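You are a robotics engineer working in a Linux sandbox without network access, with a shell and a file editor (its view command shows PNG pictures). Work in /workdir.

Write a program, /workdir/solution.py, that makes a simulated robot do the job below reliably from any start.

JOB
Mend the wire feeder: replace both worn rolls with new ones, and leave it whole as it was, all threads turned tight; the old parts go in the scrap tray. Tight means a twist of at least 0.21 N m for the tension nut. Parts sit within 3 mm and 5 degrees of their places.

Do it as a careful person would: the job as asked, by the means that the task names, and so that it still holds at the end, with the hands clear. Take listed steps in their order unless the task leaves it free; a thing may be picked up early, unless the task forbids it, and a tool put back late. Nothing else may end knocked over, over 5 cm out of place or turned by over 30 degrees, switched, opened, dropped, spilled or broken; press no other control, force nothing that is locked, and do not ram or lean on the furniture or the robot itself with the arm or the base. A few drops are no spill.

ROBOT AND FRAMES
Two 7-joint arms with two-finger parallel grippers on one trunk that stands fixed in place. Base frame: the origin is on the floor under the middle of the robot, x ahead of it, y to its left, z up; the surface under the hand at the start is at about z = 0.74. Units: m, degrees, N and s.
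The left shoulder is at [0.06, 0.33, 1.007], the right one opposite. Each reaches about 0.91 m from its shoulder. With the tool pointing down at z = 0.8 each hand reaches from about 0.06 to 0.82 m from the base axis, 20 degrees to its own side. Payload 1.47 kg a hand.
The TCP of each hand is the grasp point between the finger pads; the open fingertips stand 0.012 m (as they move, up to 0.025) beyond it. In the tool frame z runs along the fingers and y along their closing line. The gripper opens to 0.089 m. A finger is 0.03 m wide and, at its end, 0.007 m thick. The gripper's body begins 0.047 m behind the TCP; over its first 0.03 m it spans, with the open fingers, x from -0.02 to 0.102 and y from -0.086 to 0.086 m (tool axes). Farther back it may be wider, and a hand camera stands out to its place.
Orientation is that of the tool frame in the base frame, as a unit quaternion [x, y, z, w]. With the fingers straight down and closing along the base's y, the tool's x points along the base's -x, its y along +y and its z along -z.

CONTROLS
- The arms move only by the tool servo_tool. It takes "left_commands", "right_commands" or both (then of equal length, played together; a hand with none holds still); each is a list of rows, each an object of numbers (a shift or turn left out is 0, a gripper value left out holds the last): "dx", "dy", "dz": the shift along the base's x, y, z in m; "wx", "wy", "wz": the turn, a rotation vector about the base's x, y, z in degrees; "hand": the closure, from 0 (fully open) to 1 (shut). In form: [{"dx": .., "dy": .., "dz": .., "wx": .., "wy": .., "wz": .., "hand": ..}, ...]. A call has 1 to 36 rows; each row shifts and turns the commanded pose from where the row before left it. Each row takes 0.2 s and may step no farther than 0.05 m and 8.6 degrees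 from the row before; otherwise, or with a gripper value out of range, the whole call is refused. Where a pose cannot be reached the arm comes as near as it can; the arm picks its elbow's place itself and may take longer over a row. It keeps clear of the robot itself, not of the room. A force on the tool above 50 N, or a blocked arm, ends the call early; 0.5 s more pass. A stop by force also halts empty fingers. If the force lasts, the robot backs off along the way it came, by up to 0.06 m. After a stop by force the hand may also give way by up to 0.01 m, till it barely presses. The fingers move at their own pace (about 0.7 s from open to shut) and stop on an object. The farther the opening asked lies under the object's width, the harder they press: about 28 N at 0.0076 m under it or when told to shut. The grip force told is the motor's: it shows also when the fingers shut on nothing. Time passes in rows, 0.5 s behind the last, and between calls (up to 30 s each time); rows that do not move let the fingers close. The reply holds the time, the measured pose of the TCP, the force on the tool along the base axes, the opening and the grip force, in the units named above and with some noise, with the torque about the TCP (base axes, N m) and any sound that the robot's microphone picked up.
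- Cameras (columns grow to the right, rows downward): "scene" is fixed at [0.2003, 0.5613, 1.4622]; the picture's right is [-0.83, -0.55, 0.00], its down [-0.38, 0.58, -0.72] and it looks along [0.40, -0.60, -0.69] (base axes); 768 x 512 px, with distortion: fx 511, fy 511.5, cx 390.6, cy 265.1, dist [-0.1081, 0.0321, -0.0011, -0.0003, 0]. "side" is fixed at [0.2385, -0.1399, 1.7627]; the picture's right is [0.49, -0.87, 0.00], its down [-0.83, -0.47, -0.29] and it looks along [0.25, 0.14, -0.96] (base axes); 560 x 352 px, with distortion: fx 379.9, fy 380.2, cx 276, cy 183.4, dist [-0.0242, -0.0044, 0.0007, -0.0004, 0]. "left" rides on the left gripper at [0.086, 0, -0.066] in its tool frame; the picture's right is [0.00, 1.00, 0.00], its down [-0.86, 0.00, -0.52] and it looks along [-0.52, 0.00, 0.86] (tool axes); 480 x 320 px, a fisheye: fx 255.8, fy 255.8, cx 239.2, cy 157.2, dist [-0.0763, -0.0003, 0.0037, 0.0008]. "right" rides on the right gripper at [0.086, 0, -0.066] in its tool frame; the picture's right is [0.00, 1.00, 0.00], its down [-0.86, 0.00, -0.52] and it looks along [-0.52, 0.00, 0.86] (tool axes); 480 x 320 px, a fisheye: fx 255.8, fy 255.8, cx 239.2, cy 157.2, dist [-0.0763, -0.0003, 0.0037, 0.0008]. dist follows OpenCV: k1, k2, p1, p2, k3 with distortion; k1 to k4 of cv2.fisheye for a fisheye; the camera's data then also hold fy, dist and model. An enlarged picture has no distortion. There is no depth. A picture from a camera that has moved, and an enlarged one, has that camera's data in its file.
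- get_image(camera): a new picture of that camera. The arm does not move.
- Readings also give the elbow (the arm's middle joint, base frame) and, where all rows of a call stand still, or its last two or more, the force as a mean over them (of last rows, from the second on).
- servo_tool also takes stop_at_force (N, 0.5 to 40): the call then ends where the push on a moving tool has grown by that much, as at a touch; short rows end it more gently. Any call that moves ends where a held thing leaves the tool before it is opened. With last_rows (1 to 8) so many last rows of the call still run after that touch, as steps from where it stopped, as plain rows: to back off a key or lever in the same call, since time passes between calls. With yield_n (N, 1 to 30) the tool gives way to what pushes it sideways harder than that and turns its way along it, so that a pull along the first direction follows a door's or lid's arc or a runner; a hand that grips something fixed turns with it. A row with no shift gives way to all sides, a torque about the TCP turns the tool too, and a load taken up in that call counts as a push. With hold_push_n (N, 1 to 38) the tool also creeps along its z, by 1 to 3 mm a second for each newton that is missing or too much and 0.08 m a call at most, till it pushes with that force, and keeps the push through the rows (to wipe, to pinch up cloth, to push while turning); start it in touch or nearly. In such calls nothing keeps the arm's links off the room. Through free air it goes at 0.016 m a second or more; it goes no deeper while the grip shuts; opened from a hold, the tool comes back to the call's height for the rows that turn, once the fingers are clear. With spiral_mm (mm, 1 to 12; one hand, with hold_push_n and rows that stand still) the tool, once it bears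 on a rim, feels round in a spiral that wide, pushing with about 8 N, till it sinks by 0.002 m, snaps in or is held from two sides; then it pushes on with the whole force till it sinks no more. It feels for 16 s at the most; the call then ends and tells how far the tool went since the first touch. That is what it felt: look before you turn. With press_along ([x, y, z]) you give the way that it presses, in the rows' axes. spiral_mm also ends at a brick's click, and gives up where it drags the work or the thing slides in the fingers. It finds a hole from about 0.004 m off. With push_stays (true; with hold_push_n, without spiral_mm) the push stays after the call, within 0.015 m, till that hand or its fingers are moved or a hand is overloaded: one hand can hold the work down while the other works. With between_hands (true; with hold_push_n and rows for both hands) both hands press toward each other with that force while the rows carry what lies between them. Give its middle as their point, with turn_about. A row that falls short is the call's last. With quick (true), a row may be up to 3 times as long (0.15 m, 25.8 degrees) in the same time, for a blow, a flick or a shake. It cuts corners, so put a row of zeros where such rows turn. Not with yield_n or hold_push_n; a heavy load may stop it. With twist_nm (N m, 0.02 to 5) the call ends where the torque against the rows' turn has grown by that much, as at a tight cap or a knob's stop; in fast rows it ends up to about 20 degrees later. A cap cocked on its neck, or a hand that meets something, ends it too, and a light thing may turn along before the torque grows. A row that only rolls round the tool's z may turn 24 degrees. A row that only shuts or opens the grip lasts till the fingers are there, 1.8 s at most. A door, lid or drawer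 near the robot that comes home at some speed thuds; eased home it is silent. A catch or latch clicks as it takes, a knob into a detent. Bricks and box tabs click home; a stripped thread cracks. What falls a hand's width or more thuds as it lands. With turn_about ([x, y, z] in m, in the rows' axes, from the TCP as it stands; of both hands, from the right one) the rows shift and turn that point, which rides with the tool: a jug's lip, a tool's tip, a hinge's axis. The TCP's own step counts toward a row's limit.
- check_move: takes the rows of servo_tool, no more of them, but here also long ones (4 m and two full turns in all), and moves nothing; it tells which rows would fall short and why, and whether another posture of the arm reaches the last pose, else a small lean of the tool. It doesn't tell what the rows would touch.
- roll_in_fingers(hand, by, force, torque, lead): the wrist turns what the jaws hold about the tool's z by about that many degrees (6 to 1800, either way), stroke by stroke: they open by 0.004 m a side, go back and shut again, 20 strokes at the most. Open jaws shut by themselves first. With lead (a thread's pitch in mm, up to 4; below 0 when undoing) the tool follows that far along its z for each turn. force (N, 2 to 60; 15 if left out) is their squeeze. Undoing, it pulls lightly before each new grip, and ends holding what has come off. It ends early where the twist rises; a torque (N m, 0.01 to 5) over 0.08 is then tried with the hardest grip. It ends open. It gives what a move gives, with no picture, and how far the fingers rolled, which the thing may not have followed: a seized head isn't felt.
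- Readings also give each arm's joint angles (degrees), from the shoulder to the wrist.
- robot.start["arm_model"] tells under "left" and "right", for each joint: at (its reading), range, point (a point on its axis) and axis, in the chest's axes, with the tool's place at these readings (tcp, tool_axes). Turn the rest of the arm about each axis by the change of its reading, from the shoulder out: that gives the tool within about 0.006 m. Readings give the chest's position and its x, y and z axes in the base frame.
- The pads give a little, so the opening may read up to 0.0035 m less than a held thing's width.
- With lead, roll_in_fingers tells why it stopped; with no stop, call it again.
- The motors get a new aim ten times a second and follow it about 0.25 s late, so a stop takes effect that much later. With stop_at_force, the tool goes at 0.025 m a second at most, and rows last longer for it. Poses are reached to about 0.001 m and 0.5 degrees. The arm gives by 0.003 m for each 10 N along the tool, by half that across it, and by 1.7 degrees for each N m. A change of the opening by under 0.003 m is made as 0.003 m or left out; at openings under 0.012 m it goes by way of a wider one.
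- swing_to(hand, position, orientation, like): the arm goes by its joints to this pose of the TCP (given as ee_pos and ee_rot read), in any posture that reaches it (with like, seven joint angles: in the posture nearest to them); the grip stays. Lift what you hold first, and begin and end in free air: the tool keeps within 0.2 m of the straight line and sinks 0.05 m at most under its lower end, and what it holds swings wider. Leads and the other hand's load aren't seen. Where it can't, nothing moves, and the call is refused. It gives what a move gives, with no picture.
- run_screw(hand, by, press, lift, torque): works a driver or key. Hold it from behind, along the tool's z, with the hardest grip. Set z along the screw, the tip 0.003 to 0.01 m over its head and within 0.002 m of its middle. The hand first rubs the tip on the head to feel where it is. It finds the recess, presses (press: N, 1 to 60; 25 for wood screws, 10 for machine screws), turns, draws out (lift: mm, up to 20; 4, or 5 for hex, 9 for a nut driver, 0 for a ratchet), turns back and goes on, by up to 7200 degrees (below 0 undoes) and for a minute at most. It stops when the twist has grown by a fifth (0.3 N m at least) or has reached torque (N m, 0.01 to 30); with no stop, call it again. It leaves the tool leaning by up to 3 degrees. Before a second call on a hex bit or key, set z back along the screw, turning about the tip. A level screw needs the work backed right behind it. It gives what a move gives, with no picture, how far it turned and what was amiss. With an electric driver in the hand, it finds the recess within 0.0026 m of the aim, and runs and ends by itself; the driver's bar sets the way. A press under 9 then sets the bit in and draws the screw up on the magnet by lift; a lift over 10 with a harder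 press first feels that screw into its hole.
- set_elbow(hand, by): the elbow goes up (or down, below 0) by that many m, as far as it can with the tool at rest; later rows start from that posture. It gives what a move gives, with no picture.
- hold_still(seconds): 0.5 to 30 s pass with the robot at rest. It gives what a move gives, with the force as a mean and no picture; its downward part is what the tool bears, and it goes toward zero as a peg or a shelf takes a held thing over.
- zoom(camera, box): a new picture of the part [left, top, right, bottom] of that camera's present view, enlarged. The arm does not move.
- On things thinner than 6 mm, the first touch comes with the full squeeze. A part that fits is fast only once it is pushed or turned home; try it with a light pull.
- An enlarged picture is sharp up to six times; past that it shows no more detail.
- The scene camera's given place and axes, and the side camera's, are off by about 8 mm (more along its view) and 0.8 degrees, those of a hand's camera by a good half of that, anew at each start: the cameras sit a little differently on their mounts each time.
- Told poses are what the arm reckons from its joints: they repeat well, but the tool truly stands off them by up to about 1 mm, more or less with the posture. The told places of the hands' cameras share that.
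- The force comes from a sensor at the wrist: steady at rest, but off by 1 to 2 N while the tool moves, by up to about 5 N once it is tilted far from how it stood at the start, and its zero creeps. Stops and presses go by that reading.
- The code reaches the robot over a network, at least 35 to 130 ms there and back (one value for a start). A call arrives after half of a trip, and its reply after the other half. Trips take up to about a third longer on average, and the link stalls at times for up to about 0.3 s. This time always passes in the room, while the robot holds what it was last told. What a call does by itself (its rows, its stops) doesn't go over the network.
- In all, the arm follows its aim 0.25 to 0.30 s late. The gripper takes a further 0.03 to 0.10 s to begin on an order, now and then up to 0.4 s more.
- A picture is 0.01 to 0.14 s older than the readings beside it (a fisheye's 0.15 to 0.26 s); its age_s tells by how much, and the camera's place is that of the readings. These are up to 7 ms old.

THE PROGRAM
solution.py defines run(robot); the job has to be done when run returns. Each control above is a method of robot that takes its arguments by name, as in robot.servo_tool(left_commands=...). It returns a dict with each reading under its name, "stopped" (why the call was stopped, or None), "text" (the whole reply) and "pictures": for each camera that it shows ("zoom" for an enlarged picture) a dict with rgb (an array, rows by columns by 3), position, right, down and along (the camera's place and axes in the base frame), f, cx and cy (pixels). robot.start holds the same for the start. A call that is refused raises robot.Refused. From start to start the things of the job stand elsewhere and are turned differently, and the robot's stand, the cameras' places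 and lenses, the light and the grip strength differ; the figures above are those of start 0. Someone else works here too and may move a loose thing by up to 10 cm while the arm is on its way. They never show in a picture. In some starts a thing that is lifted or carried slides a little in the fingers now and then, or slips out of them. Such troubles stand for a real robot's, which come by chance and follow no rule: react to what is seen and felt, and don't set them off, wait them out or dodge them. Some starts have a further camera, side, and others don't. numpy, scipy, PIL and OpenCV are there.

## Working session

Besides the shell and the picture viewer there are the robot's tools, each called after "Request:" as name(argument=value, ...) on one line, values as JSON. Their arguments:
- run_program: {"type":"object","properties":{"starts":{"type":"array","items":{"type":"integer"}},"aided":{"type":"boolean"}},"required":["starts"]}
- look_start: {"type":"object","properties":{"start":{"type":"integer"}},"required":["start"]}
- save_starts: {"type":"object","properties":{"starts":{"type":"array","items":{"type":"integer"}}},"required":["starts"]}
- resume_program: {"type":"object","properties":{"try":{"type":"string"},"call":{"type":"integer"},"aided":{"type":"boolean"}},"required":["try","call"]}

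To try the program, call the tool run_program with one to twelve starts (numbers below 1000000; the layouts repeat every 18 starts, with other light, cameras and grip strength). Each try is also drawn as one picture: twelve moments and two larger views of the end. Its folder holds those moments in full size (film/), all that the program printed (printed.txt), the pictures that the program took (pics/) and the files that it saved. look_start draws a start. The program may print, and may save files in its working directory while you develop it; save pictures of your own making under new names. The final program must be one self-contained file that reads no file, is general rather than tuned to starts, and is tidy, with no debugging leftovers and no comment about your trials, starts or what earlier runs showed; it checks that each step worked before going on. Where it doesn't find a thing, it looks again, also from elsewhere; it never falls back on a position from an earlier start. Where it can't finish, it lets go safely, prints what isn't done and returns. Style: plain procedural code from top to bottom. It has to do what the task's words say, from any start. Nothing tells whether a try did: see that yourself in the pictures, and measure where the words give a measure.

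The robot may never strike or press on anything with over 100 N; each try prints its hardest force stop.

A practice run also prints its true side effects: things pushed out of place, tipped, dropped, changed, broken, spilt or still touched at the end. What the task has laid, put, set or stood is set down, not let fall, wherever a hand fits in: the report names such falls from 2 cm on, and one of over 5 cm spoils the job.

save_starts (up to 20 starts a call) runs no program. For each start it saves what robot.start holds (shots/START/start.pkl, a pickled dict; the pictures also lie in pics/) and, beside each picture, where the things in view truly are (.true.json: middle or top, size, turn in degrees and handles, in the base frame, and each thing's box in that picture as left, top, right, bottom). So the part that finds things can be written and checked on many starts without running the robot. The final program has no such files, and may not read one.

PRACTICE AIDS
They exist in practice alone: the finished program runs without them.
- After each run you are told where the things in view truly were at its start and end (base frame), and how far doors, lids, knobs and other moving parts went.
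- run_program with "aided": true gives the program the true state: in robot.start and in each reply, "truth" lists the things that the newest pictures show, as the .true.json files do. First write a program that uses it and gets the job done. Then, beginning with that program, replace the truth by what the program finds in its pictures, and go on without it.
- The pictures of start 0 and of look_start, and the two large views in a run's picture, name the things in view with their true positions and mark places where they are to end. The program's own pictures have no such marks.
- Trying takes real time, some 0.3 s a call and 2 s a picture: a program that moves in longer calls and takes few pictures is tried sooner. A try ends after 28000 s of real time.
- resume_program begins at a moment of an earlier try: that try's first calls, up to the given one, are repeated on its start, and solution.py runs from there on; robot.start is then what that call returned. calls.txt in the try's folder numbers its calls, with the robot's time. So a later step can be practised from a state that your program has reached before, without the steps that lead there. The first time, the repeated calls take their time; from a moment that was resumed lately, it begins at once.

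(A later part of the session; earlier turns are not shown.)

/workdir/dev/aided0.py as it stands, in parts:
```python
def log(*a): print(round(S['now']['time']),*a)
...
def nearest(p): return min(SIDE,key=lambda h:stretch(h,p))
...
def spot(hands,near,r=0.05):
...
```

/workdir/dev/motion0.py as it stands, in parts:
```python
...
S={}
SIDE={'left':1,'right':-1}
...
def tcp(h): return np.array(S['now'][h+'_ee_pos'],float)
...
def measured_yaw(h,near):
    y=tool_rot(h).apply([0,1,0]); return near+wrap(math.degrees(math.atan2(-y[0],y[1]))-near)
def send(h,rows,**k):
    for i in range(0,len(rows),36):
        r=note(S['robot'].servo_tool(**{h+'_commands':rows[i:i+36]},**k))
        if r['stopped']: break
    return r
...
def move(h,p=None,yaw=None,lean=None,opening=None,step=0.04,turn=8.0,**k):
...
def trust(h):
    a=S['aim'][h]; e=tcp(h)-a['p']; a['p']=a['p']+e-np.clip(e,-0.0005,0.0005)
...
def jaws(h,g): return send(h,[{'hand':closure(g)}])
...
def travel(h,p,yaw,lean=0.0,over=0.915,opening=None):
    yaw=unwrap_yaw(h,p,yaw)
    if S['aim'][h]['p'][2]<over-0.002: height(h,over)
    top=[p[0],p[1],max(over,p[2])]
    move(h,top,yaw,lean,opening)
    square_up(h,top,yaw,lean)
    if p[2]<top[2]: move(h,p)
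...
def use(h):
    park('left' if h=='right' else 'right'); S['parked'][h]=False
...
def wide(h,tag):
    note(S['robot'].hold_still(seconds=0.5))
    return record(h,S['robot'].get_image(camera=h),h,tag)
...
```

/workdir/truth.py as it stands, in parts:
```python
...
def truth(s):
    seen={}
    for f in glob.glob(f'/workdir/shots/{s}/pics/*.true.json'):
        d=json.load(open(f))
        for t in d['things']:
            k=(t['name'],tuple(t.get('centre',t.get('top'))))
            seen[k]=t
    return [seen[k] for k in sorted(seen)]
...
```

```bash
cd /workdir && ls && cat dev/motion0.py && cat dev/aided0.py
```

```text
body.py
dev
lib0.py
lib1.py
mont.py
pics
runs
shots
solution.py
start0
truth.py
import math, pickle
import cv2
import numpy as np
from scipy.spatial.transform import Rotation as Rot
S={}
SIDE={'left':1,'right':-1}
TABLE=0.74
def note(reply):
    if 'left_ee_pos' in reply: S['now']=reply
    return reply
def tcp(h): return np.array(S['now'][h+'_ee_pos'],float)
def tool_rot(h): return Rot.from_quat(S['now'][h+'_ee_rot'])
def gap(h): return S['now'][h+'_finger_gap']
def force(h): return np.array(S['now'].get(h+'_mean force',S['now'][h+'_wrist_force']),float)
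def facing(yaw,lean=0.0): return Rot.from_euler('ZY',[yaw,180-lean],degrees=True)
def from_shoulder(h,p): return np.array([p[0]-0.06,p[1]-0.33*SIDE[h]])
def stretch(h,p): return float(np.linalg.norm(from_shoulder(h,p)))
def middle_yaw(h,p):
    d=from_shoulder(h,p); return math.degrees(math.atan2(d[1],d[0]))+180*SIDE[h]
def wrap(a,period=360): return (a+period/2)%period-period/2
def unwrap_yaw(h,p,yaw):
    m=middle_yaw(h,p); return m+wrap(yaw-m)
def closure(g): return float(np.clip(1-g/0.089,0,1))
def measured_yaw(h,near):
    y=tool_rot(h).apply([0,1,0]); return near+wrap(math.degrees(math.atan2(-y[0],y[1]))-near)
def send(h,rows,**k):
    for i in range(0,len(rows),36):
        r=note(S['robot'].servo_tool(**{h+'_commands':rows[i:i+36]},**k))
        if r['stopped']: break
    return r
def rows_to(h,p,yaw,lean,step,turn=8.0):
    a=S['aim'][h]; d=np.asarray(p,float)-a['p']
    n=max(1,math.ceil(np.linalg.norm(d)/step),math.ceil(math.hypot(yaw-a['yaw'],lean-a['lean'])/turn))
    rs=[facing(a['yaw']+(yaw-a['yaw'])*k/n,a['lean']+(lean-a['lean'])*k/n) for k in range(n+1)]
    return [dict(zip(('dx','dy','dz','wx','wy','wz'),map(float,np.r_[d/n,(r1*r0.inv()).as_rotvec(degrees=True)]))) for r0,r1 in zip(rs,rs[1:])]
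def move(h,p=None,yaw=None,lean=None,opening=None,step=0.04,turn=8.0,**k):
    a=S['aim'][h]
    p=a['p'] if p is None else np.asarray(p,float)
    yaw=a['yaw'] if yaw is None else yaw
    lean=a['lean'] if lean is None else lean
    rows=rows_to(h,p,yaw,lean,step,turn)
    if opening is not None: rows[0]['hand']=closure(opening)
    r=send(h,rows,**k)
    if r['stopped']: a.update(p=tcp(h),yaw=measured_yaw(h,yaw))
    else:
        a.update(p=p,yaw=yaw,lean=lean)
        if np.linalg.norm(tcp(h)-p)>0.006: print('SHORT',h,p,tcp(h),yaw,S['now'][h+'_joint angles'])
    return r
def trust(h):
    a=S['aim'][h]; e=tcp(h)-a['p']; a['p']=a['p']+e-np.clip(e,-0.0005,0.0005)
def shift(h,d,**k): return move(h,S['aim'][h]['p']+d,**k)
def height(h,z,**k): return move(h,[*S['aim'][h]['p'][:2],z],**k)
def jaws(h,g): return send(h,[{'hand':closure(g)}])
def square_up(h,p,yaw,lean=0.0):
    q=S['now'][h+'_joint angles']; m=middle_yaw(h,p)
    like=[(180*SIDE[h]-m)*SIDE[h],q[1],0,q[3],0,q[5],(yaw-m)*SIDE[h]]
    note(S['robot'].swing_to(hand=h,position=list(map(float,p)),orientation=list(map(float,facing(yaw,lean).as_quat())),like=list(map(float,like))))
    S['aim'][h]=dict(p=np.array(p,float),yaw=yaw,lean=lean)
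def travel(h,p,yaw,lean=0.0,over=0.915,opening=None):
    yaw=unwrap_yaw(h,p,yaw)
    if S['aim'][h]['p'][2]<over-0.002: height(h,over)
    top=[p[0],p[1],max(over,p[2])]
    move(h,top,yaw,lean,opening)
    square_up(h,top,yaw,lean)
    if p[2]<top[2]: move(h,p)
def park(h):
    if S['parked'][h]: return
    travel(h,[0.33,0.42*SIDE[h],1.02],70*SIDE[h]); S['parked'][h]=True
def use(h):
    park('left' if h=='right' else 'right'); S['parked'][h]=False
def fine(h,p,tol=0.0003):
    p=np.asarray(p,float); move(h,p,step=0.01)
    for i in range(6):
        e=p-tcp(h)
        if np.linalg.norm(e[:2])<tol: break
        shift(h,np.r_[e[:2]*0.6,0])
def project(pic,P):
    d=np.atleast_2d(P)-pic['position']
    x,y,z=d@pic['right'],d@pic['down'],d@pic['along']
    if pic.get('model')=='fisheye':
        r=np.hypot(x,y)+1e-9; t=np.arctan2(r,z)
        s=t*np.polyval([*pic['dist'][::-1],1],t*t)/r
    else: s=1/z
    return np.stack([pic['cx']+pic['f']*s*x,pic['cy']+pic.get('fy',pic['f'])*s*y],-1)
def nominal(h):
    R=tool_rot(h); c=dict(S['robot'].start['pictures'][h]); c.pop('rgb')
    c.update(position=tcp(h)+R.apply([0.086,0,-0.066]),right=R.apply([0,1,0]),down=R.apply([-0.857,0,-0.515]),along=R.apply([-0.515,0,0.857]))
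    return c
def record(h,r,key,tag):
    pic=dict(r['pictures'][key]); pic.update(hand=h,tag=tag,tcp=tcp(h),quat=tool_rot(h).as_quat(),gap=gap(h),truth=r.get('truth'),time=S['now']['time'],joints=S['now'][h+'_joint angles'])
    S['n']=S.get('n',0)+1
    pickle.dump(pic,open(f"d{S['n']:03d}_{tag}.pkl",'wb')); S['truth']=r.get('truth')
    return pic
def wide(h,tag):
    note(S['robot'].hold_still(seconds=0.5))
    return record(h,S['robot'].get_image(camera=h),h,tag)
def closeup(h,P,half,tag):
    note(S['robot'].hold_still(seconds=0.5))
    c=nominal(h); u,v=project(c,P)[0]; w=max(40,c['f']*half/np.linalg.norm(np.asarray(P)-c['position']))
    box=[int(max(0,u-w)),int(max(0,v-w)),int(min(480,u+w)),int(min(320,v+w))]
    return record(h,S['robot'].zoom(camera=h,box=box),'zoom',tag)
def begin(robot):
    S.clear(); S.update(robot=robot,now=robot.start,aim={},parked={'left':False,'right':False})
    for h in SIDE: S['aim'][h]=dict(p=tcp(h),yaw=unwrap_yaw(h,tcp(h),measured_yaw(h,0)),lean=0.0)
def log(*a): print(round(S['now']['time']),*a)
def true(name,p):
    ts=[t for t in S['truth'] if t['name']==name]
    return min(ts,key=lambda t:np.linalg.norm(np.array(t['centre'][:2])-p[:2])) if ts else None
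def inhand(h,name,tag):
    closeup(h,tcp(h)+[0,0,-0.018],0.034,tag+'_held')
    t=true(name,tcp(h))
    if t: log('   held',tag,name,np.round(tool_rot(h).inv().apply(np.array(t['centre'])-tcp(h))*1000,1),'tilt',t['tilt'],'gap',gap(h),'at',t['centre'])
    else: log('   held',tag,name,'not seen',gap(h))
    if gap(h)<0.008:
        wide(h,'lost'); log('LOST',name,[(t['name'],t['centre'],t['tilt']) for t in S['truth'] if t['name']==name]); raise RuntimeError('lost')
    return t
def nearest(p): return min(SIDE,key=lambda h:stretch(h,p))
KIND={'tension nut':(0.028,0.018,0.028),'roll cap':(0.018,0.017,0.0295),'new roll':(0.04,0.014,0.0275),'worn roll':(0.04,0.014,0.0275)}
def spot(hands,near,r=0.05):
    best=None
    F=S['F']
    for x in np.arange(F[0]-0.2,F[0]+0.03,0.01):
        for y in np.arange(-0.42,0.45,0.01):
            p=np.array([x,y])
            if any(not 0.28<stretch(h,p)<0.64 for h in hands): continue
            ry=r if r<0.1 else 0.13; rx=r if r<0.1 else 0.06
            if abs(x-F[0]+0.005)<0.06+rx and abs(y-F[1])<0.125+ry: continue
            if any(abs(x-q[0])<rx+qx and abs(y-q[1])<ry+qy for q,qx,qy in S['things'].values()): continue
            d=np.linalg.norm(p-near[:2])
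            if best is None or d<best[0]: best=(d,p)
    return best[1]
def freeyaw(h,p):
    F=S['F']; d=p[:2]-F[:2]
    if abs(d[1])>0.125: c=90*np.sign(d[1])*-1
    elif d[0]<0: c=0
    else: c=-90*np.sign(d[1]) if abs(d[1])>0.02 else 90
    if d[0]>0.05 and abs(d[1])<=0.125: c=180 if abs(d[0])<0.11 else c
    m=middle_yaw(h,p); u=np.clip(wrap(c-m),-160,160)
    return m+u
def put(h,name,key,xy,low,yaw=None):
    w=KIND[name][0]
    travel(h,[*xy,low+0.03],freeyaw(h,xy) if yaw is None else yaw)
    inhand(h,name,'carried')
    height(h,low+0.004,step=0.01); r=shift(h,[0,0,-0.012],step=0.002,stop_at_force=2.5); log('put',name,np.round(tcp(h),4),bool(r['stopped']))
    jaws(h,w+0.012); shift(h,[0,0,0.05])
    closeup(h,[*xy,0.75],0.034,'put')
    S['things'][key]=(np.array(xy),0.025,0.025)
def pick(h,name,key,yaw=None,hexto=None):
    w,tall,up=KIND[name]; p=S['things'][key][0]
    for k in range(4):
        travel(h,[*p,0.915],freeyaw(h,p) if yaw is None else yaw,opening=w+0.016); wide(h,'hover')
        t=true(name,p); q=np.array(t['centre'][:2])
        if np.linalg.norm(q-p)>0.005: log('MOVED (hover)',name,p,t); p=q; continue
        y=S['aim'][h]['yaw']
        if hexto is not None:
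            y0=y+wrap(hexto+t['yaw']+90-y,60)
            if abs(y0-middle_yaw(h,p))>165: y0-=60*np.sign(y0-middle_yaw(h,p))
            y=y0
        move(h,[*q,TABLE+tall+0.055],y); closeup(h,[*q,TABLE+tall],0.034,'look')
        t=true(name,q)
        if t is None or np.linalg.norm(np.array(t['centre'][:2])-q)>0.003: log('MOVED (look)',name,q,t); continue
        r=height(h,TABLE+up+0.01,step=0.01,stop_at_force=5); fine(h,[*q,TABLE+up])
        closeup(h,[*q,TABLE+tall],0.034,'around'); t=true(name,q)
        if t is None or np.linalg.norm(np.array(t['centre'][:2])-q)>0.003: log('MOVED (around)',name,q,t); continue
        jaws(h,0); z=tcp(h)[2]-TABLE; inhand(h,name,'gripped'); shift(h,[0,0,0.02],step=0.01); inhand(h,name,'lifted')
        del S['things'][key]; return z
    raise RuntimeError('pick')
def insert(h,name,xy,zlow,lead,yaw):
    travel(h,[*xy,zlow+lead+0.015],yaw); inhand(h,name,'over')
    fine(h,[*xy,zlow+lead+0.002])
    r=height(h,zlow-0.003,step=0.002,stop_at_force=4); log('insert',name,round(tcp(h)[2]-zlow,4))
    if tcp(h)[2]-zlow>0.004:
        r=send(h,[{'dz':0.0}]*3,hold_push_n=8,spiral_mm=3); S['aim'][h]['p']=tcp(h); log('spiral',round(tcp(h)[2]-zlow,4),np.round(tcp(h)[:2]-xy,4),[l for l in r['text'].split('\n') if 'spiral' in l or 'felt' in l or 'touch' in l])
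        inhand(h,name,'spiral')
        if tcp(h)[2]-zlow>0.004: raise RuntimeError('insert')
def run(robot):
    begin(robot)
    try: job(robot)
    except RuntimeError as e: log('FAILED',e)
def job(robot):
    S['truth']=robot.start['truth']; F=S['F']=np.array(true('pressure bridge',np.zeros(2))['centre']); S['things']={}
    posts=[F[:2]+[-0.024,s*0.092] for s in(1,-1)]; shafts=[F[:2]+[-0.016,s*0.04] for s in(1,-1)]
    seen={}
    for h in SIDE:
        use(h)
        for p in ([0.42,0.12*SIDE[h],1.08],[F[0]+0.02,F[1]+0.12*SIDE[h],1.03]):
            travel(h,p,15*SIDE[h],opening=0.089); wide(h,'survey')
            for t in S['truth']:
                if 'centre' in t: seen[(t['name'],*t['centre'])]=t
        P=posts[0 if h=='left' else 1]
        for z in (0.93,0.875):
            for yaw in (0,90,180):
                travel(h,[*P,z],yaw*SIDE[h],over=z if yaw else 0.93); closeup(h,[*P,0.85],0.03,'calib')
        travel(h,[F[0]-0.03,F[1],0.93],0); wide(h,'front')
    new=[t for t in seen.values() if t['name']=='new roll']; tray=[t for t in seen.values() if t['name']=='scrap tray'][0]
    log('leaflet',[(np.round(np.array(t['centre'])-F,3),t['yaw']) for t in seen.values() if t['name']=='leaflet'])
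    for i,t in enumerate(new[:2]): S['things']['new%d'%i]=(np.array(t['centre'][:2]),0.04,0.04)
    S['things']['tray']=(np.array(tray['centre'][:2]),0.09,0.095)
    for i,P in enumerate(posts):
        h=nearest(P); use(h); y0=110*SIDE[h]-90
        travel(h,[*P,0.91],y0,opening=0.04); height(h,0.8635,step=0.01,stop_at_force=5); z=0.8635
        for k in range(14):
            z+=0.000625*(k<13)
            jaws(h,0); move(h,[*P,z],y0+180,turn=8.5 if k==0 else 8.5)
            if k<13: jaws(h,0.04); trust(h); send(h,[{'wz':-20}]*9); S['aim'][h]['yaw']=y0; trust(h)
        r=shift(h,[0,0,0.02],step=0.002,stop_at_force=6); log('nut off',not r['stopped']); inhand(h,'tension nut','off')
        put(h,'tension nut','nut%d'%i,spot([h],P),TABLE+0.0285)
    h=nearest(F); use(h); lean=12
    travel(h,[F[0],F[1],0.91],0,lean,opening=0.06); wide(h,'bridge_look'); closeup(h,[*F[:2],0.835],0.06,'bridge_look')
    height(h,0.8655,step=0.01,stop_at_force=5); jaws(h,0); wide(h,'bridge_gripped'); z=tcp(h)[2]-0.786
    r=shift(h,[0,0,0.085],step=0.004,stop_at_force=15); log('bridge off',not r['stopped']); wide(h,'bridge_held'); inhand(h,'pressure bridge','off')
    B=spot([h],F[:2]-[0.15,0],0.2); by=unwrap_yaw(h,B,0); m=middle_yaw(h,B); by=m+np.clip(wrap(0-m),-160,160)
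    travel(h,[*B,TABLE+z+0.02],by,lean,over=0.95); wide(h,'bridge_held'); inhand(h,'pressure bridge','carried')
    r=shift(h,[0,0,-0.03],step=0.002,stop_at_force=4); log('bridge put',tcp(h),by); jaws(h,0.06); shift(h,[0,0,0.05]); wide(h,'bridge_look')
    S['things']['bridge']=(B,0.05,0.115)
    for i,P in enumerate(shafts):
        h=nearest(P); use(h)
        travel(h,[*P,0.885],0,opening=0.028); closeup(h,[*P,0.815],0.03,'cap_on')
        height(h,0.8375,step=0.01,stop_at_force=5); jaws(h,0); inhand(h,'roll cap','gripped')
        r=shift(h,[0,0,0.025],step=0.003); log('cap off',[l for l in r['text'].split('\n') if 'heard' in l]); inhand(h,'roll cap','off')
        put(h,'roll cap','cap%d'%i,spot([h],P),TABLE+0.0295)
    T=np.array(tray['centre'][:2])
    for i,P in enumerate(shafts):
        h='right' if stretch('right',P)<0.70 else 'left'; use(h)
        travel(h,[*P,0.885],90*SIDE[h],opening=0.052); closeup(h,[*P,0.808],0.034,'worn_on')
        height(h,0.8215,step=0.01,stop_at_force=5); jaws(h,0); inhand(h,'worn roll','gripped')
        r=shift(h,[0,0,0.03],step=0.003); inhand(h,'worn roll','off')
        if h=='left':
            put(h,'worn roll','worn',spot(list(SIDE),P),TABLE+0.0275); h='right'; use(h); pick(h,'worn roll','worn')
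        travel(h,[T[0]-0.05,T[1],0.93],0); wide(h,'tray')
        t=true('scrap tray',T)
        if np.linalg.norm(np.array(t['centre'][:2])-T)>0.003: log('MOVED tray',t)
        T=np.array(t['centre'][:2]); a=math.radians(t['yaw'])
        put(h,'worn roll','scrap%d'%i,T+(1 if i else -1)*0.03*np.array([math.cos(a),math.sin(a)]),TABLE+0.0315,yaw=t['yaw'] if T[1]<0 else t['yaw']+180)
    for i,P in enumerate(shafts):
        key=min([k for k in S['things'] if k.startswith('new')],key=lambda k:-S['things'][k][0][1]); p=S['things'][key][0]
        hs=[h for h in SIDE if stretch(h,P)<0.70 and stretch(h,p)<0.705]
        if not hs:
            h=nearest(p); use(h); pick(h,'new roll',key); put(h,'new roll',key,spot(list(SIDE),P),TABLE+0.0275); hs=[nearest(P)]
        h=min(hs,key=lambda h:stretch(h,P)); use(h)
        z=pick(h,'new roll',key,hexto=90*SIDE[h])
        insert(h,'new roll',P,0.794+z,0.014,90*SIDE[h]); jaws(h,0.052); shift(h,[0,0,0.05]); closeup(h,[*P,0.808],0.034,'new_on'); log(true('new roll',P))
    for i,P in enumerate(shafts):
        h=nearest(P); use(h); z=pick(h,'roll cap','cap%d'%i)
        insert(h,'roll cap',P,0.809+z,0.009,0)
        for k in range(10):
            r=shift(h,[0,0,-0.001]); heard=[l for l in r['text'].split('\n') if 'heard' in l]
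            if heard or force(h)[2]>26: break
        log('snap',heard,force(h),round(tcp(h)[2]-z,4)); S['aim'][h]['p']=S['aim'][h]['p'].copy(); height(h,tcp(h)[2]); jaws(h,0.028); shift(h,[0,0,0.05]); closeup(h,[*P,0.815],0.03,'cap_back'); log(true('roll cap',P))
    h=nearest(F); use(h)
    for k in range(3):
        travel(h,[*B,0.87],by,lean,opening=0.06); wide(h,'bridge_look'); t=true('pressure bridge',B)
        if np.linalg.norm(np.array(t['centre'][:2])-B)<0.003 and k: break
        if np.linalg.norm(np.array(t['centre'][:2])-B)>0.003: log('MOVED bridge',B,t); by=t['yaw']+90
        B=np.array(t['centre'][:2])
    height(h,0.8195,step=0.01,stop_at_force=5); jaws(h,0); wide(h,'bridge_gripped'); z=tcp(h)[2]-TABLE
    travel(h,[*F[:2],0.863+z],0,lean,over=0.95); wide(h,'bridge_held'); closeup(h,[*posts[0],0.86],0.03,'sleeve'); closeup(h,[*posts[1],0.86],0.03,'sleeve'); t=inhand(h,'pressure bridge','over')
    fine(h,[*F[:2],0.855+z]); r=shift(h,[0,0,-0.01],step=0.001,stop_at_force=3); log('bridge in',round(tcp(h)[2]-z,4))
    if tcp(h)[2]-z>0.848:
        r=send(h,[{'dz':0.0}]*3,hold_push_n=6,spiral_mm=3); S['aim'][h]['p']=tcp(h); log('spiral',round(tcp(h)[2]-z,4)); inhand(h,'pressure bridge','spiral')
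        if tcp(h)[2]-z>0.848: raise RuntimeError('bridge')
    for k in range(4):
        r=height(h,0.783+z,step=0.004,stop_at_force=10); log('bridge down',round(tcp(h)[2]-z,4),force(h))
        if tcp(h)[2]-z<0.789: break
    jaws(h,0.06); shift(h,[0,0,0.05])
    for i,P in enumerate(posts):
        h=nearest(P); use(h); y0=110*SIDE[h]+90; z=pick(h,'tension nut','nut%d'%i)
        insert(h,'tension nut',P,0.8425+z,0.011,y0); z=tcp(h)[2]; P=tcp(h)[:2]
        for k in range(18):
            jaws(h,0); z-=0.000625
            r=move(h,[*P,z],y0-180,turn=8.5,twist_nm=0.15)
            if r['stopped']: break
            jaws(h,0.04); trust(h); send(h,[{'wz':20}]*9); S['aim'][h]['yaw']=y0; trust(h)
        ts=[]
        for j in range(25):
            r=send(h,[{'wz':-2.0}]); ts.append(r[h+'_torque'][2])
            if min(ts[-2:])>0.3: break
        S['aim'][h]['yaw']-=2*len(ts)
        log('tight',k,ts,S['now'][h+'_grasp_force']); jaws(h,0.045); shift(h,[0,0,0.05]); closeup(h,[*P,0.85],0.03,'nut_back')
    park(h); log('DONE')
```

View /workdir/start0/pics/000_scene.png

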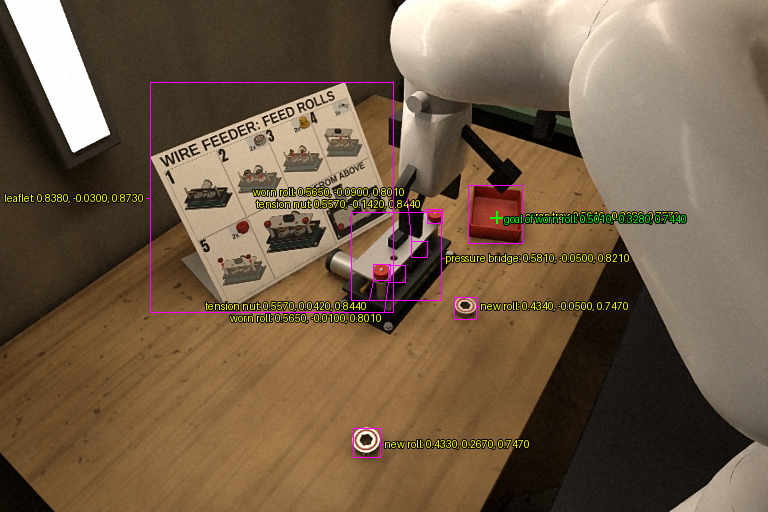

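```bash
cd /workdir && cat truth.py && python3 -c "
from truth import *
import json,glob,pickle
import numpy as np
for s in range(18):
    t=truth(s)
    print(s, t if s==0 else '')
" | head -30; ls shots/0 shots/0/pics; cat runs/015_start0/printed.txt
```

```text
import json,glob
def truth(s):
    seen={}
    for f in glob.glob(f'/workdir/shots/{s}/pics/*.true.json'):
        d=json.load(open(f))
        for t in d['things']:
            k=(t['name'],tuple(t.get('centre',t.get('top'))))
            seen[k]=t
    return [seen[k] for k in sorted(seen)]
if __name__=='__main__':
    import sys
    for s in sys.argv[1:]:
        print('START',s)
        for t in truth(s):
            if t['name'] in('scrap',): continue
            print('  ',t['name'],t.get('centre'),t.get('size'),t.get('yaw'),t.get('foot_top_z'))
0 [{'name': 'leaflet', 'centre': [0.838, -0.03, 0.873], 'size': [0.42, 0.193, 0.265], 'yaw': -104.0, 'tilt': 0, 'foot_top_z': [0.74, 1.005], 'box': [78, 195, 292, 331]}, {'name': 'new roll', 'centre': [0.433, 0.267, 0.747], 'size': [0.039, 0.04, 0.014], 'yaw': -46.0, 'tilt': 0, 'foot_top_z': [0.74, 0.754], 'box': [344, 59, 374, 88]}, {'name': 'new roll', 'centre': [0.434, -0.05, 0.747], 'size': [0.039, 0.04, 0.014], 'yaw': -115.0, 'tilt': 0, 'foot_top_z': [0.74, 0.754], 'box': [141, 53, 170, 83]}, {'name': 'pressure bridge', 'centre': [0.581, -0.05, 0.821], 'size': [0.208, 0.072, 0.071], 'yaw': -90.0, 'tilt': 0, 'foot_top_z': [0.786, 0.857], 'box': [89, 146, 223, 204]}, {'name': 'roll cap', 'centre': [0.565, -0.09, 0.817], 'size': [0.026, 0.026, 0.017], 'yaw': -90.0, 'tilt': 0, 'foot_top_z': [0.808, 0.825], 'box': [122, 156, 135, 173]}, {'name': 'roll cap', 'centre': [0.565, -0.01, 0.817], 'size': [0.026, 0.026, 0.017], 'yaw': -90.0, 'tilt': 0, 'foot_top_z': [0.808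, 0.825], 'box': [171, 156, 184, 175]}, {'name': 'scrap', 'top': [0.501, -0.328, 0.744], 'size': [0.144, 0.104], 'yaw': -67.0}, {'name': 'scrap tray', 'centre': [0.501, -0.328, 0.757], 'size': [0.15, 0.11, 0.035], 'yaw': -67.0, 'tilt': 0, 'foot_top_z': [0.74, 0.775], 'box': [11, 72, 79, 157]}, {'name': 'tension nut', 'centre': [0.557, -0.142, 0.844], 'size': [0.028, 0.028, 0.018], 'yaw': -90.0, 'tilt': 0, 'foot_top_z': [0.835, 0.853], 'box': [82, 162, 100, 182]}, {'name': 'tension nut', 'centre': [0.557, 0.042, 0.844], 'size': [0.028, 0.028, 0.018], 'yaw': -90.0, 'tilt': 0, 'foot_top_z': [0.835, 0.853], 'box': [199, 164, 223, 186]}, {'name': 'worn roll', 'centre': [0.565, -0.09, 0.801], 'size': [0.039, 0.04, 0.014], 'yaw': -90.0, 'tilt': 0, 'foot_top_z': [0.794, 0.808], 'box': [119, 147, 144, 160]}, {'name': 'worn roll', 'centre': [0.565, -0.01, 0.801], 'size': [0.039, 0.04, 0.014], 'yaw': -90.0, 'tilt': 0, 'foot_top_z': [0.794, 0.808], 'box': [166, 148, 194, 172]}]
1 
2 
3 
4 
5 
6 
7 
8 
9 
10 
11 
12 
13 
14 
15 
16 
17 
shots/0:
pics
start.pkl

shots/0/pics:
000_left.json
000_left.png
000_left.true.json
000_right.json
000_right.png
000_right.true.json
000_scene.json
000_scene.png
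000_scene.true.json
000_side.json
000_side.png
000_side.true.json
108 leaflet [(array([0.257, 0.02 , 0.052]), -104.0)]
259 nut off True
260    held off tension nut [ 0.6  0.2 20. ] tilt 0 gap 0.0272 at [0.557, 0.042, 0.872]
267    held carried tension nut [-0.8  0.3 20.6] tilt 0 gap 0.0272 at [0.561, 0.129, 0.778]
270 put tension nut [0.5615 0.1296 0.7695] True
425 nut off True
426    held off tension nut [-0.3 -0.2 18.5] tilt 0 gap 0.0272 at [0.557, -0.142, 0.871]
431    held carried tension nut [-0.2 -0.8 19.6] tilt 0 gap 0.0272 at [0.461, -0.151, 0.779]
434 put tension nut [ 0.4612 -0.1498  0.768 ] True
455 bridge off True
457    held off pressure bridge [ 9.   0.1 43.2] tilt 0 gap 0.0442 at [0.581, -0.05, 0.907]
Traceback (most recent call last):
  File "solution.py", line 178, in run
    try: job(robot)
         ~~~^^^^^^^
  File "solution.py", line 212, in job
    B=spot([h],F[:2]-[0.15,0],0.2); by=unwrap_yaw(h,B,0); m=middle_yaw(h,B); by=m+np.clip(wrap(0-m),-160,160)
  File "solution.py", line 131, in spot
    return best[1]
           ~~~~^^^
TypeError: 'NoneType' object is not subscriptable
```

```bash
cd /workdir && python3 -c "
from truth import *
import numpy as np, cv2, math
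W=np.full((3*420,6*330,3),255,np.uint8)
for s in range(18):
    ts=truth(s)
    ox,oy=(s%6)*330,(s//6)*420
    def px(p): return (int(ox+165-p[1]*300),int(oy+400-p[0]*300))
    cv2.putText(W,str(s),(ox+5,oy+20),0,0.7,(0,0,0),2)
    for sy in (1,-1): cv2.circle(W,px([0.06,0.33*sy]),int(0.72*300),(220,220,220),1) if 0 else None
    out=[]
    for t in ts:
        if 'centre' not in t: continue
        c=t['centre'];a=math.radians(t['yaw']);sz=t['size']
        pts=[px([c[0]+math.cos(a)*i*sz[0]/2-math.sin(a)*j*sz[1]/2,c[1]+math.sin(a)*i*sz[0]/2+math.cos(a)*j*sz[1]/2]) for i,j in((1,1),(1,-1),(-1,-1),(-1,1))]
        col={'new roll':(0,160,0),'scrap tray':(0,0,255),'leaflet':(150,150,150)}.get(t['name'],(0,0,0))
        cv2.polylines(W,[np.array(pts)],True,col,1)
        if t['name'] in('new roll','scrap tray','pressure bridge','leaflet'): out.append((t['name'][:5],c[:2]))
    cv2.line(W,px([0.3,0.5]),px([0.3,-0.5]),(255,200,200),1)
    print(s,out)
cv2.imwrite('pics/layouts.png',W)
"
```

```text
0 [('leafl', [0.838, -0.03]), ('new r', [0.433, 0.267]), ('new r', [0.434, -0.05]), ('press', [0.581, -0.05]), ('scrap', [0.501, -0.328])]
1 [('new r', [0.518, 0.037]), ('new r', [0.638, 0.238]), ('press', [0.681, 0.05]), ('scrap', [0.584, -0.214])]
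2 [('new r', [0.369, -0.045]), ('new r', [0.635, 0.097]), ('press', [0.531, -0.05]), ('scrap', [0.544, -0.349])]
3 [('new r', [0.465, 0.123]), ('new r', [0.557, 0.308]), ('press', [0.581, 0.0]), ('scrap', [0.609, -0.242])]
4 [('new r', [0.533, 0.384]), ('new r', [0.649, 0.323]), ('press', [0.531, 0.05]), ('scrap', [0.595, -0.201])]
5 [('new r', [0.522, 0.265]), ('new r', [0.674, 0.135]), ('press', [0.581, 0.0]), ('scrap', [0.546, -0.282])]
6 [('new r', [0.546, -0.096]), ('new r', [0.597, 0.15]), ('press', [0.681, 0.0])]
7 [('new r', [0.626, 0.269]), ('new r', [0.662, 0.389]), ('press', [0.631, 0.05])]
8 [('leafl', [0.808, -0.09]), ('new r', [0.554, 0.205]), ('new r', [0.584, 0.122]), ('press', [0.531, -0.1])]
9 [('new r', [0.516, 0.338]), ('new r', [0.652, 0.286]), ('press', [0.581, 0.05]), ('scrap', [0.659, -0.199])]
10 [('new r', [0.576, 0.318]), ('new r', [0.673, 0.035]), ('press', [0.581, 0.1]), ('scrap', [0.552, -0.16])]
11 [('new r', [0.433, 0.252]), ('new r', [0.658, 0.341]), ('press', [0.531, 0.05]), ('scrap', [0.515, -0.233])]
12 [('new r', [0.674, 0.251]), ('new r', [0.703, 0.334]), ('press', [0.681, 0.0]), ('scrap', [0.592, -0.217])]
13 [('new r', [0.484, 0.174]), ('new r', [0.512, 0.291]), ('press', [0.531, 0.0]), ('scrap', [0.502, -0.281])]
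14 [('new r', [0.496, 0.247]), ('new r', [0.747, 0.199]), ('press', [0.631, 0.05]), ('scrap', [0.566, -0.172])]
15 [('new r', [0.376, -0.186]), ('new r', [0.632, 0.06]), ('press', [0.531, -0.1]), ('scrap', [0.62, -0.399])]
16 [('new r', [0.446, 0.006]), ('new r', [0.528, 0.063]), ('press', [0.631, -0.1])]
17 [('new r', [0.44, 0.097]), ('new r', [0.622, 0.149]), ('press', [0.581, -0.05]), ('scrap', [0.536, -0.307])]
```

View /workdir/pics/layouts.png

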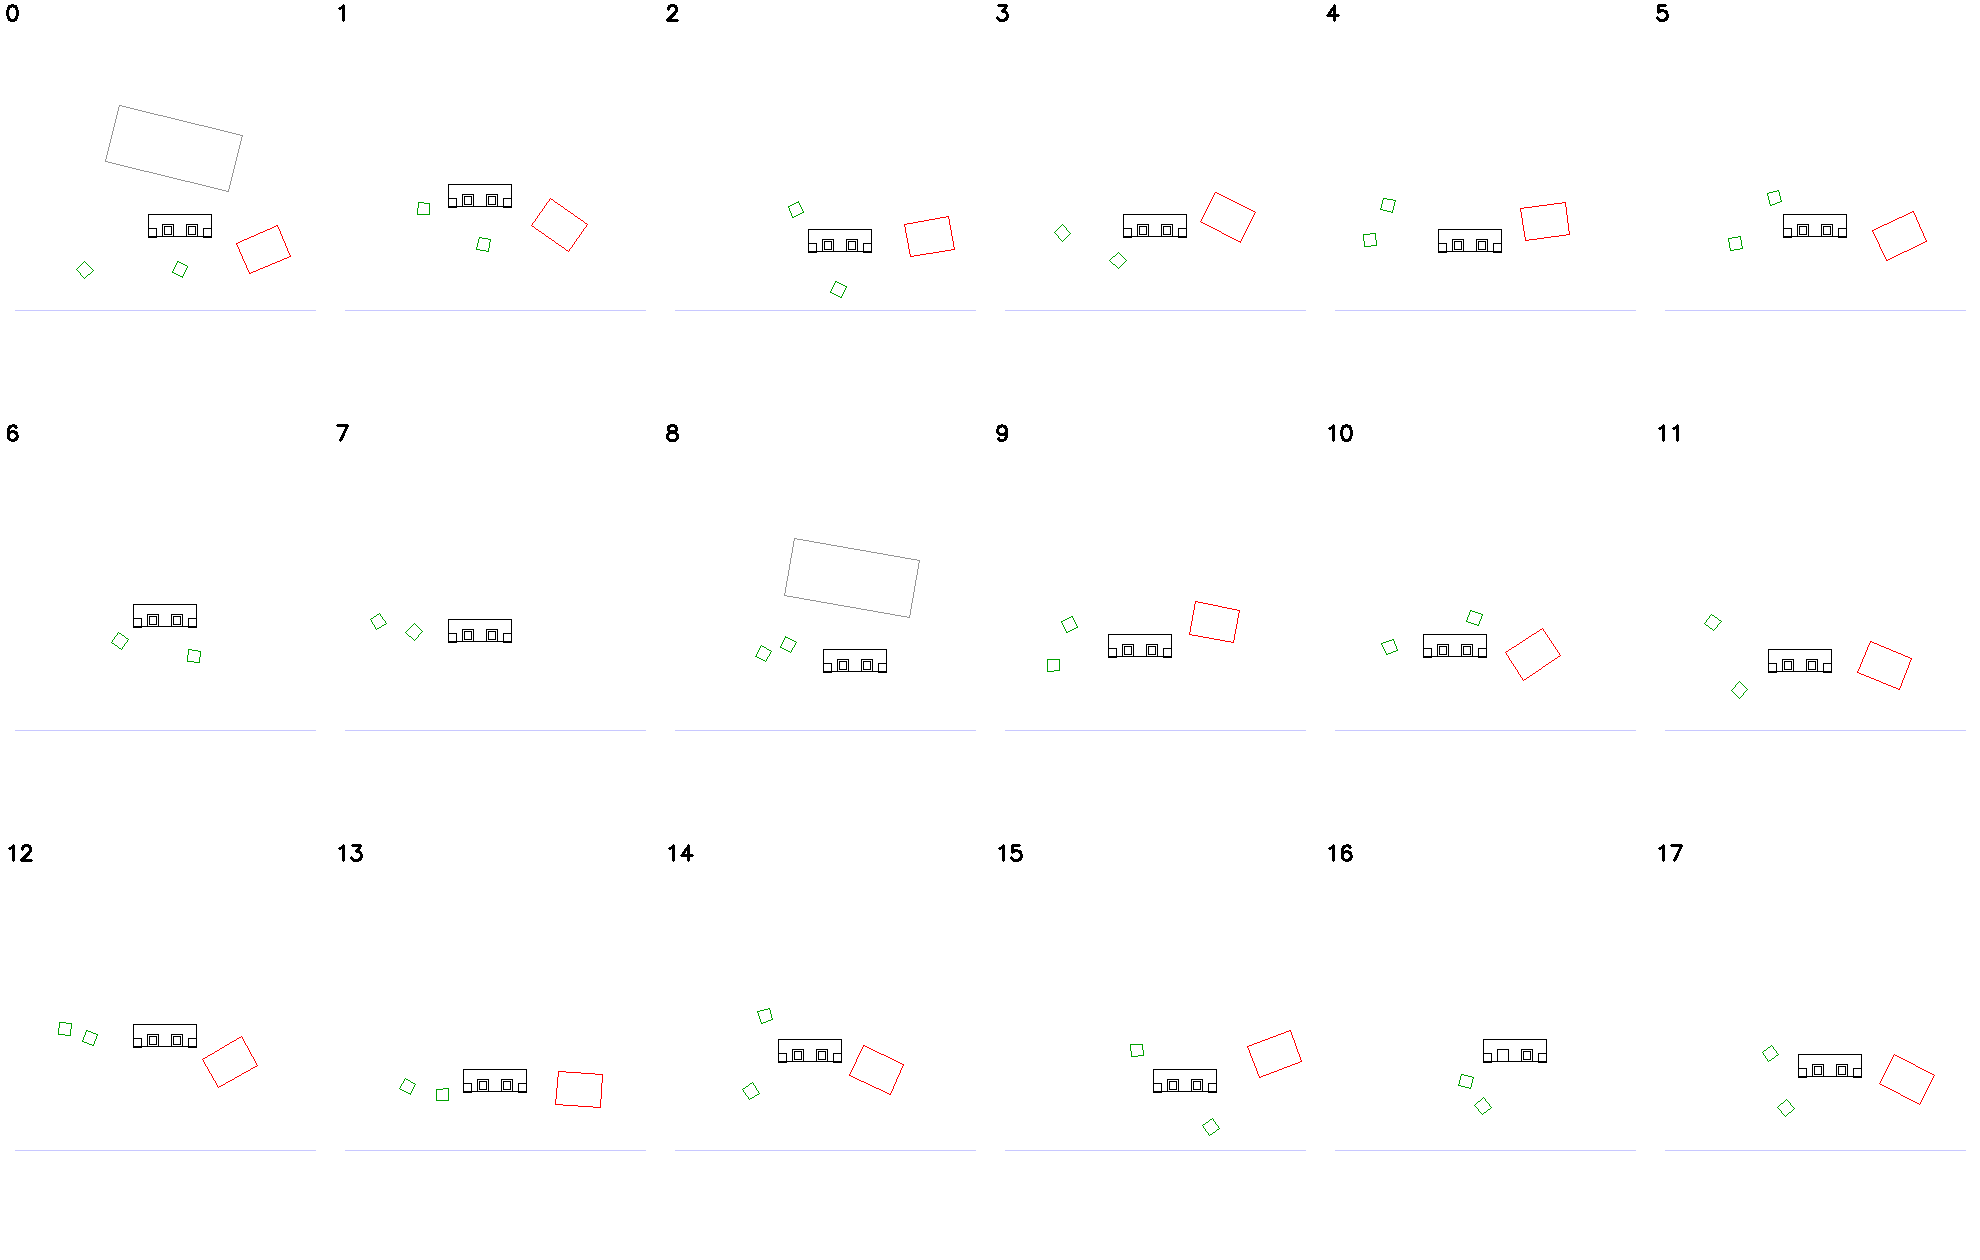

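```bash
cd /workdir && python3 - <<'E'
s=open('dev/aided0.py').read()
s=s.replace("for x in np.arange(F[0]-0.2,F[0]+0.03,0.01):","for x in np.arange(F[0]-0.2,F[0]+0.06,0.01):")
s=s.replace("for y in np.arange(-0.42,0.45,0.01):","for y in np.arange(-0.52,0.52,0.01):")
s=s.replace("[F[0]+0.02,F[1]+0.12*SIDE[h],1.03]","[min(F[0]+0.02,0.62),F[1]*0.5+0.17*SIDE[h],1.03]")
s=s.replace("""    for i,P in enumerate(posts):
        h=nearest(P); use(h); y0=110*SIDE[h]-90""","""    hb=nearest(F); B=spot([hb],F[:2]-[0.15,0],0.2); S['things']['bridge']=(B,0.06,0.125); log('bridge spot',hb,B)
    for i,P in enumerate(posts):
        h=nearest(P); use(h); y0=110*SIDE[h]-90""")
s=s.replace("B=spot([h],F[:2]-[0.15,0],0.2); by=","by=")
s=s.replace("jaws(h,0); move(h,[*P,z],y0+180,turn=8.5 if k==0 else 8.5)","jaws(h,0); trust(h); n=22 if k==0 else 9; dz=z-S['aim'][h]['p'][2]; send(h,[{'wz':180/n,'dz':float(dz/n)}]*n); S['aim'][h]['yaw']=y0+180; S['aim'][h]['p'][2]=z")
s=s.replace("""            r=move(h,[*P,z],y0-180,turn=8.5,twist_nm=0.15)
            if r['stopped']: break""","""            trust(h); n=9 if k<10 else 22; dz=z-S['aim'][h]['p'][2]; r=send(h,[{'wz':-180/n,'dz':float(dz/n)}]*n,twist_nm=0.15); S['aim'][h]['yaw']=y0-180; S['aim'][h]['p'][2]=z
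            if r['stopped']: S['aim'][h].update(p=tcp(h),yaw=measured_yaw(h,y0-90)); break""")
s=s.replace("travel(h,[F[0]-0.03,F[1],0.93],0); wide(h,'front')","travel(h,[min(F[0]-0.03,0.62),F[1],0.93],0); wide(h,'front')")
open('dev/aided0.py','w').write(s)
E
cat dev/motion0.py dev/aided0.py > solution.py
```

```text
(no output)
```

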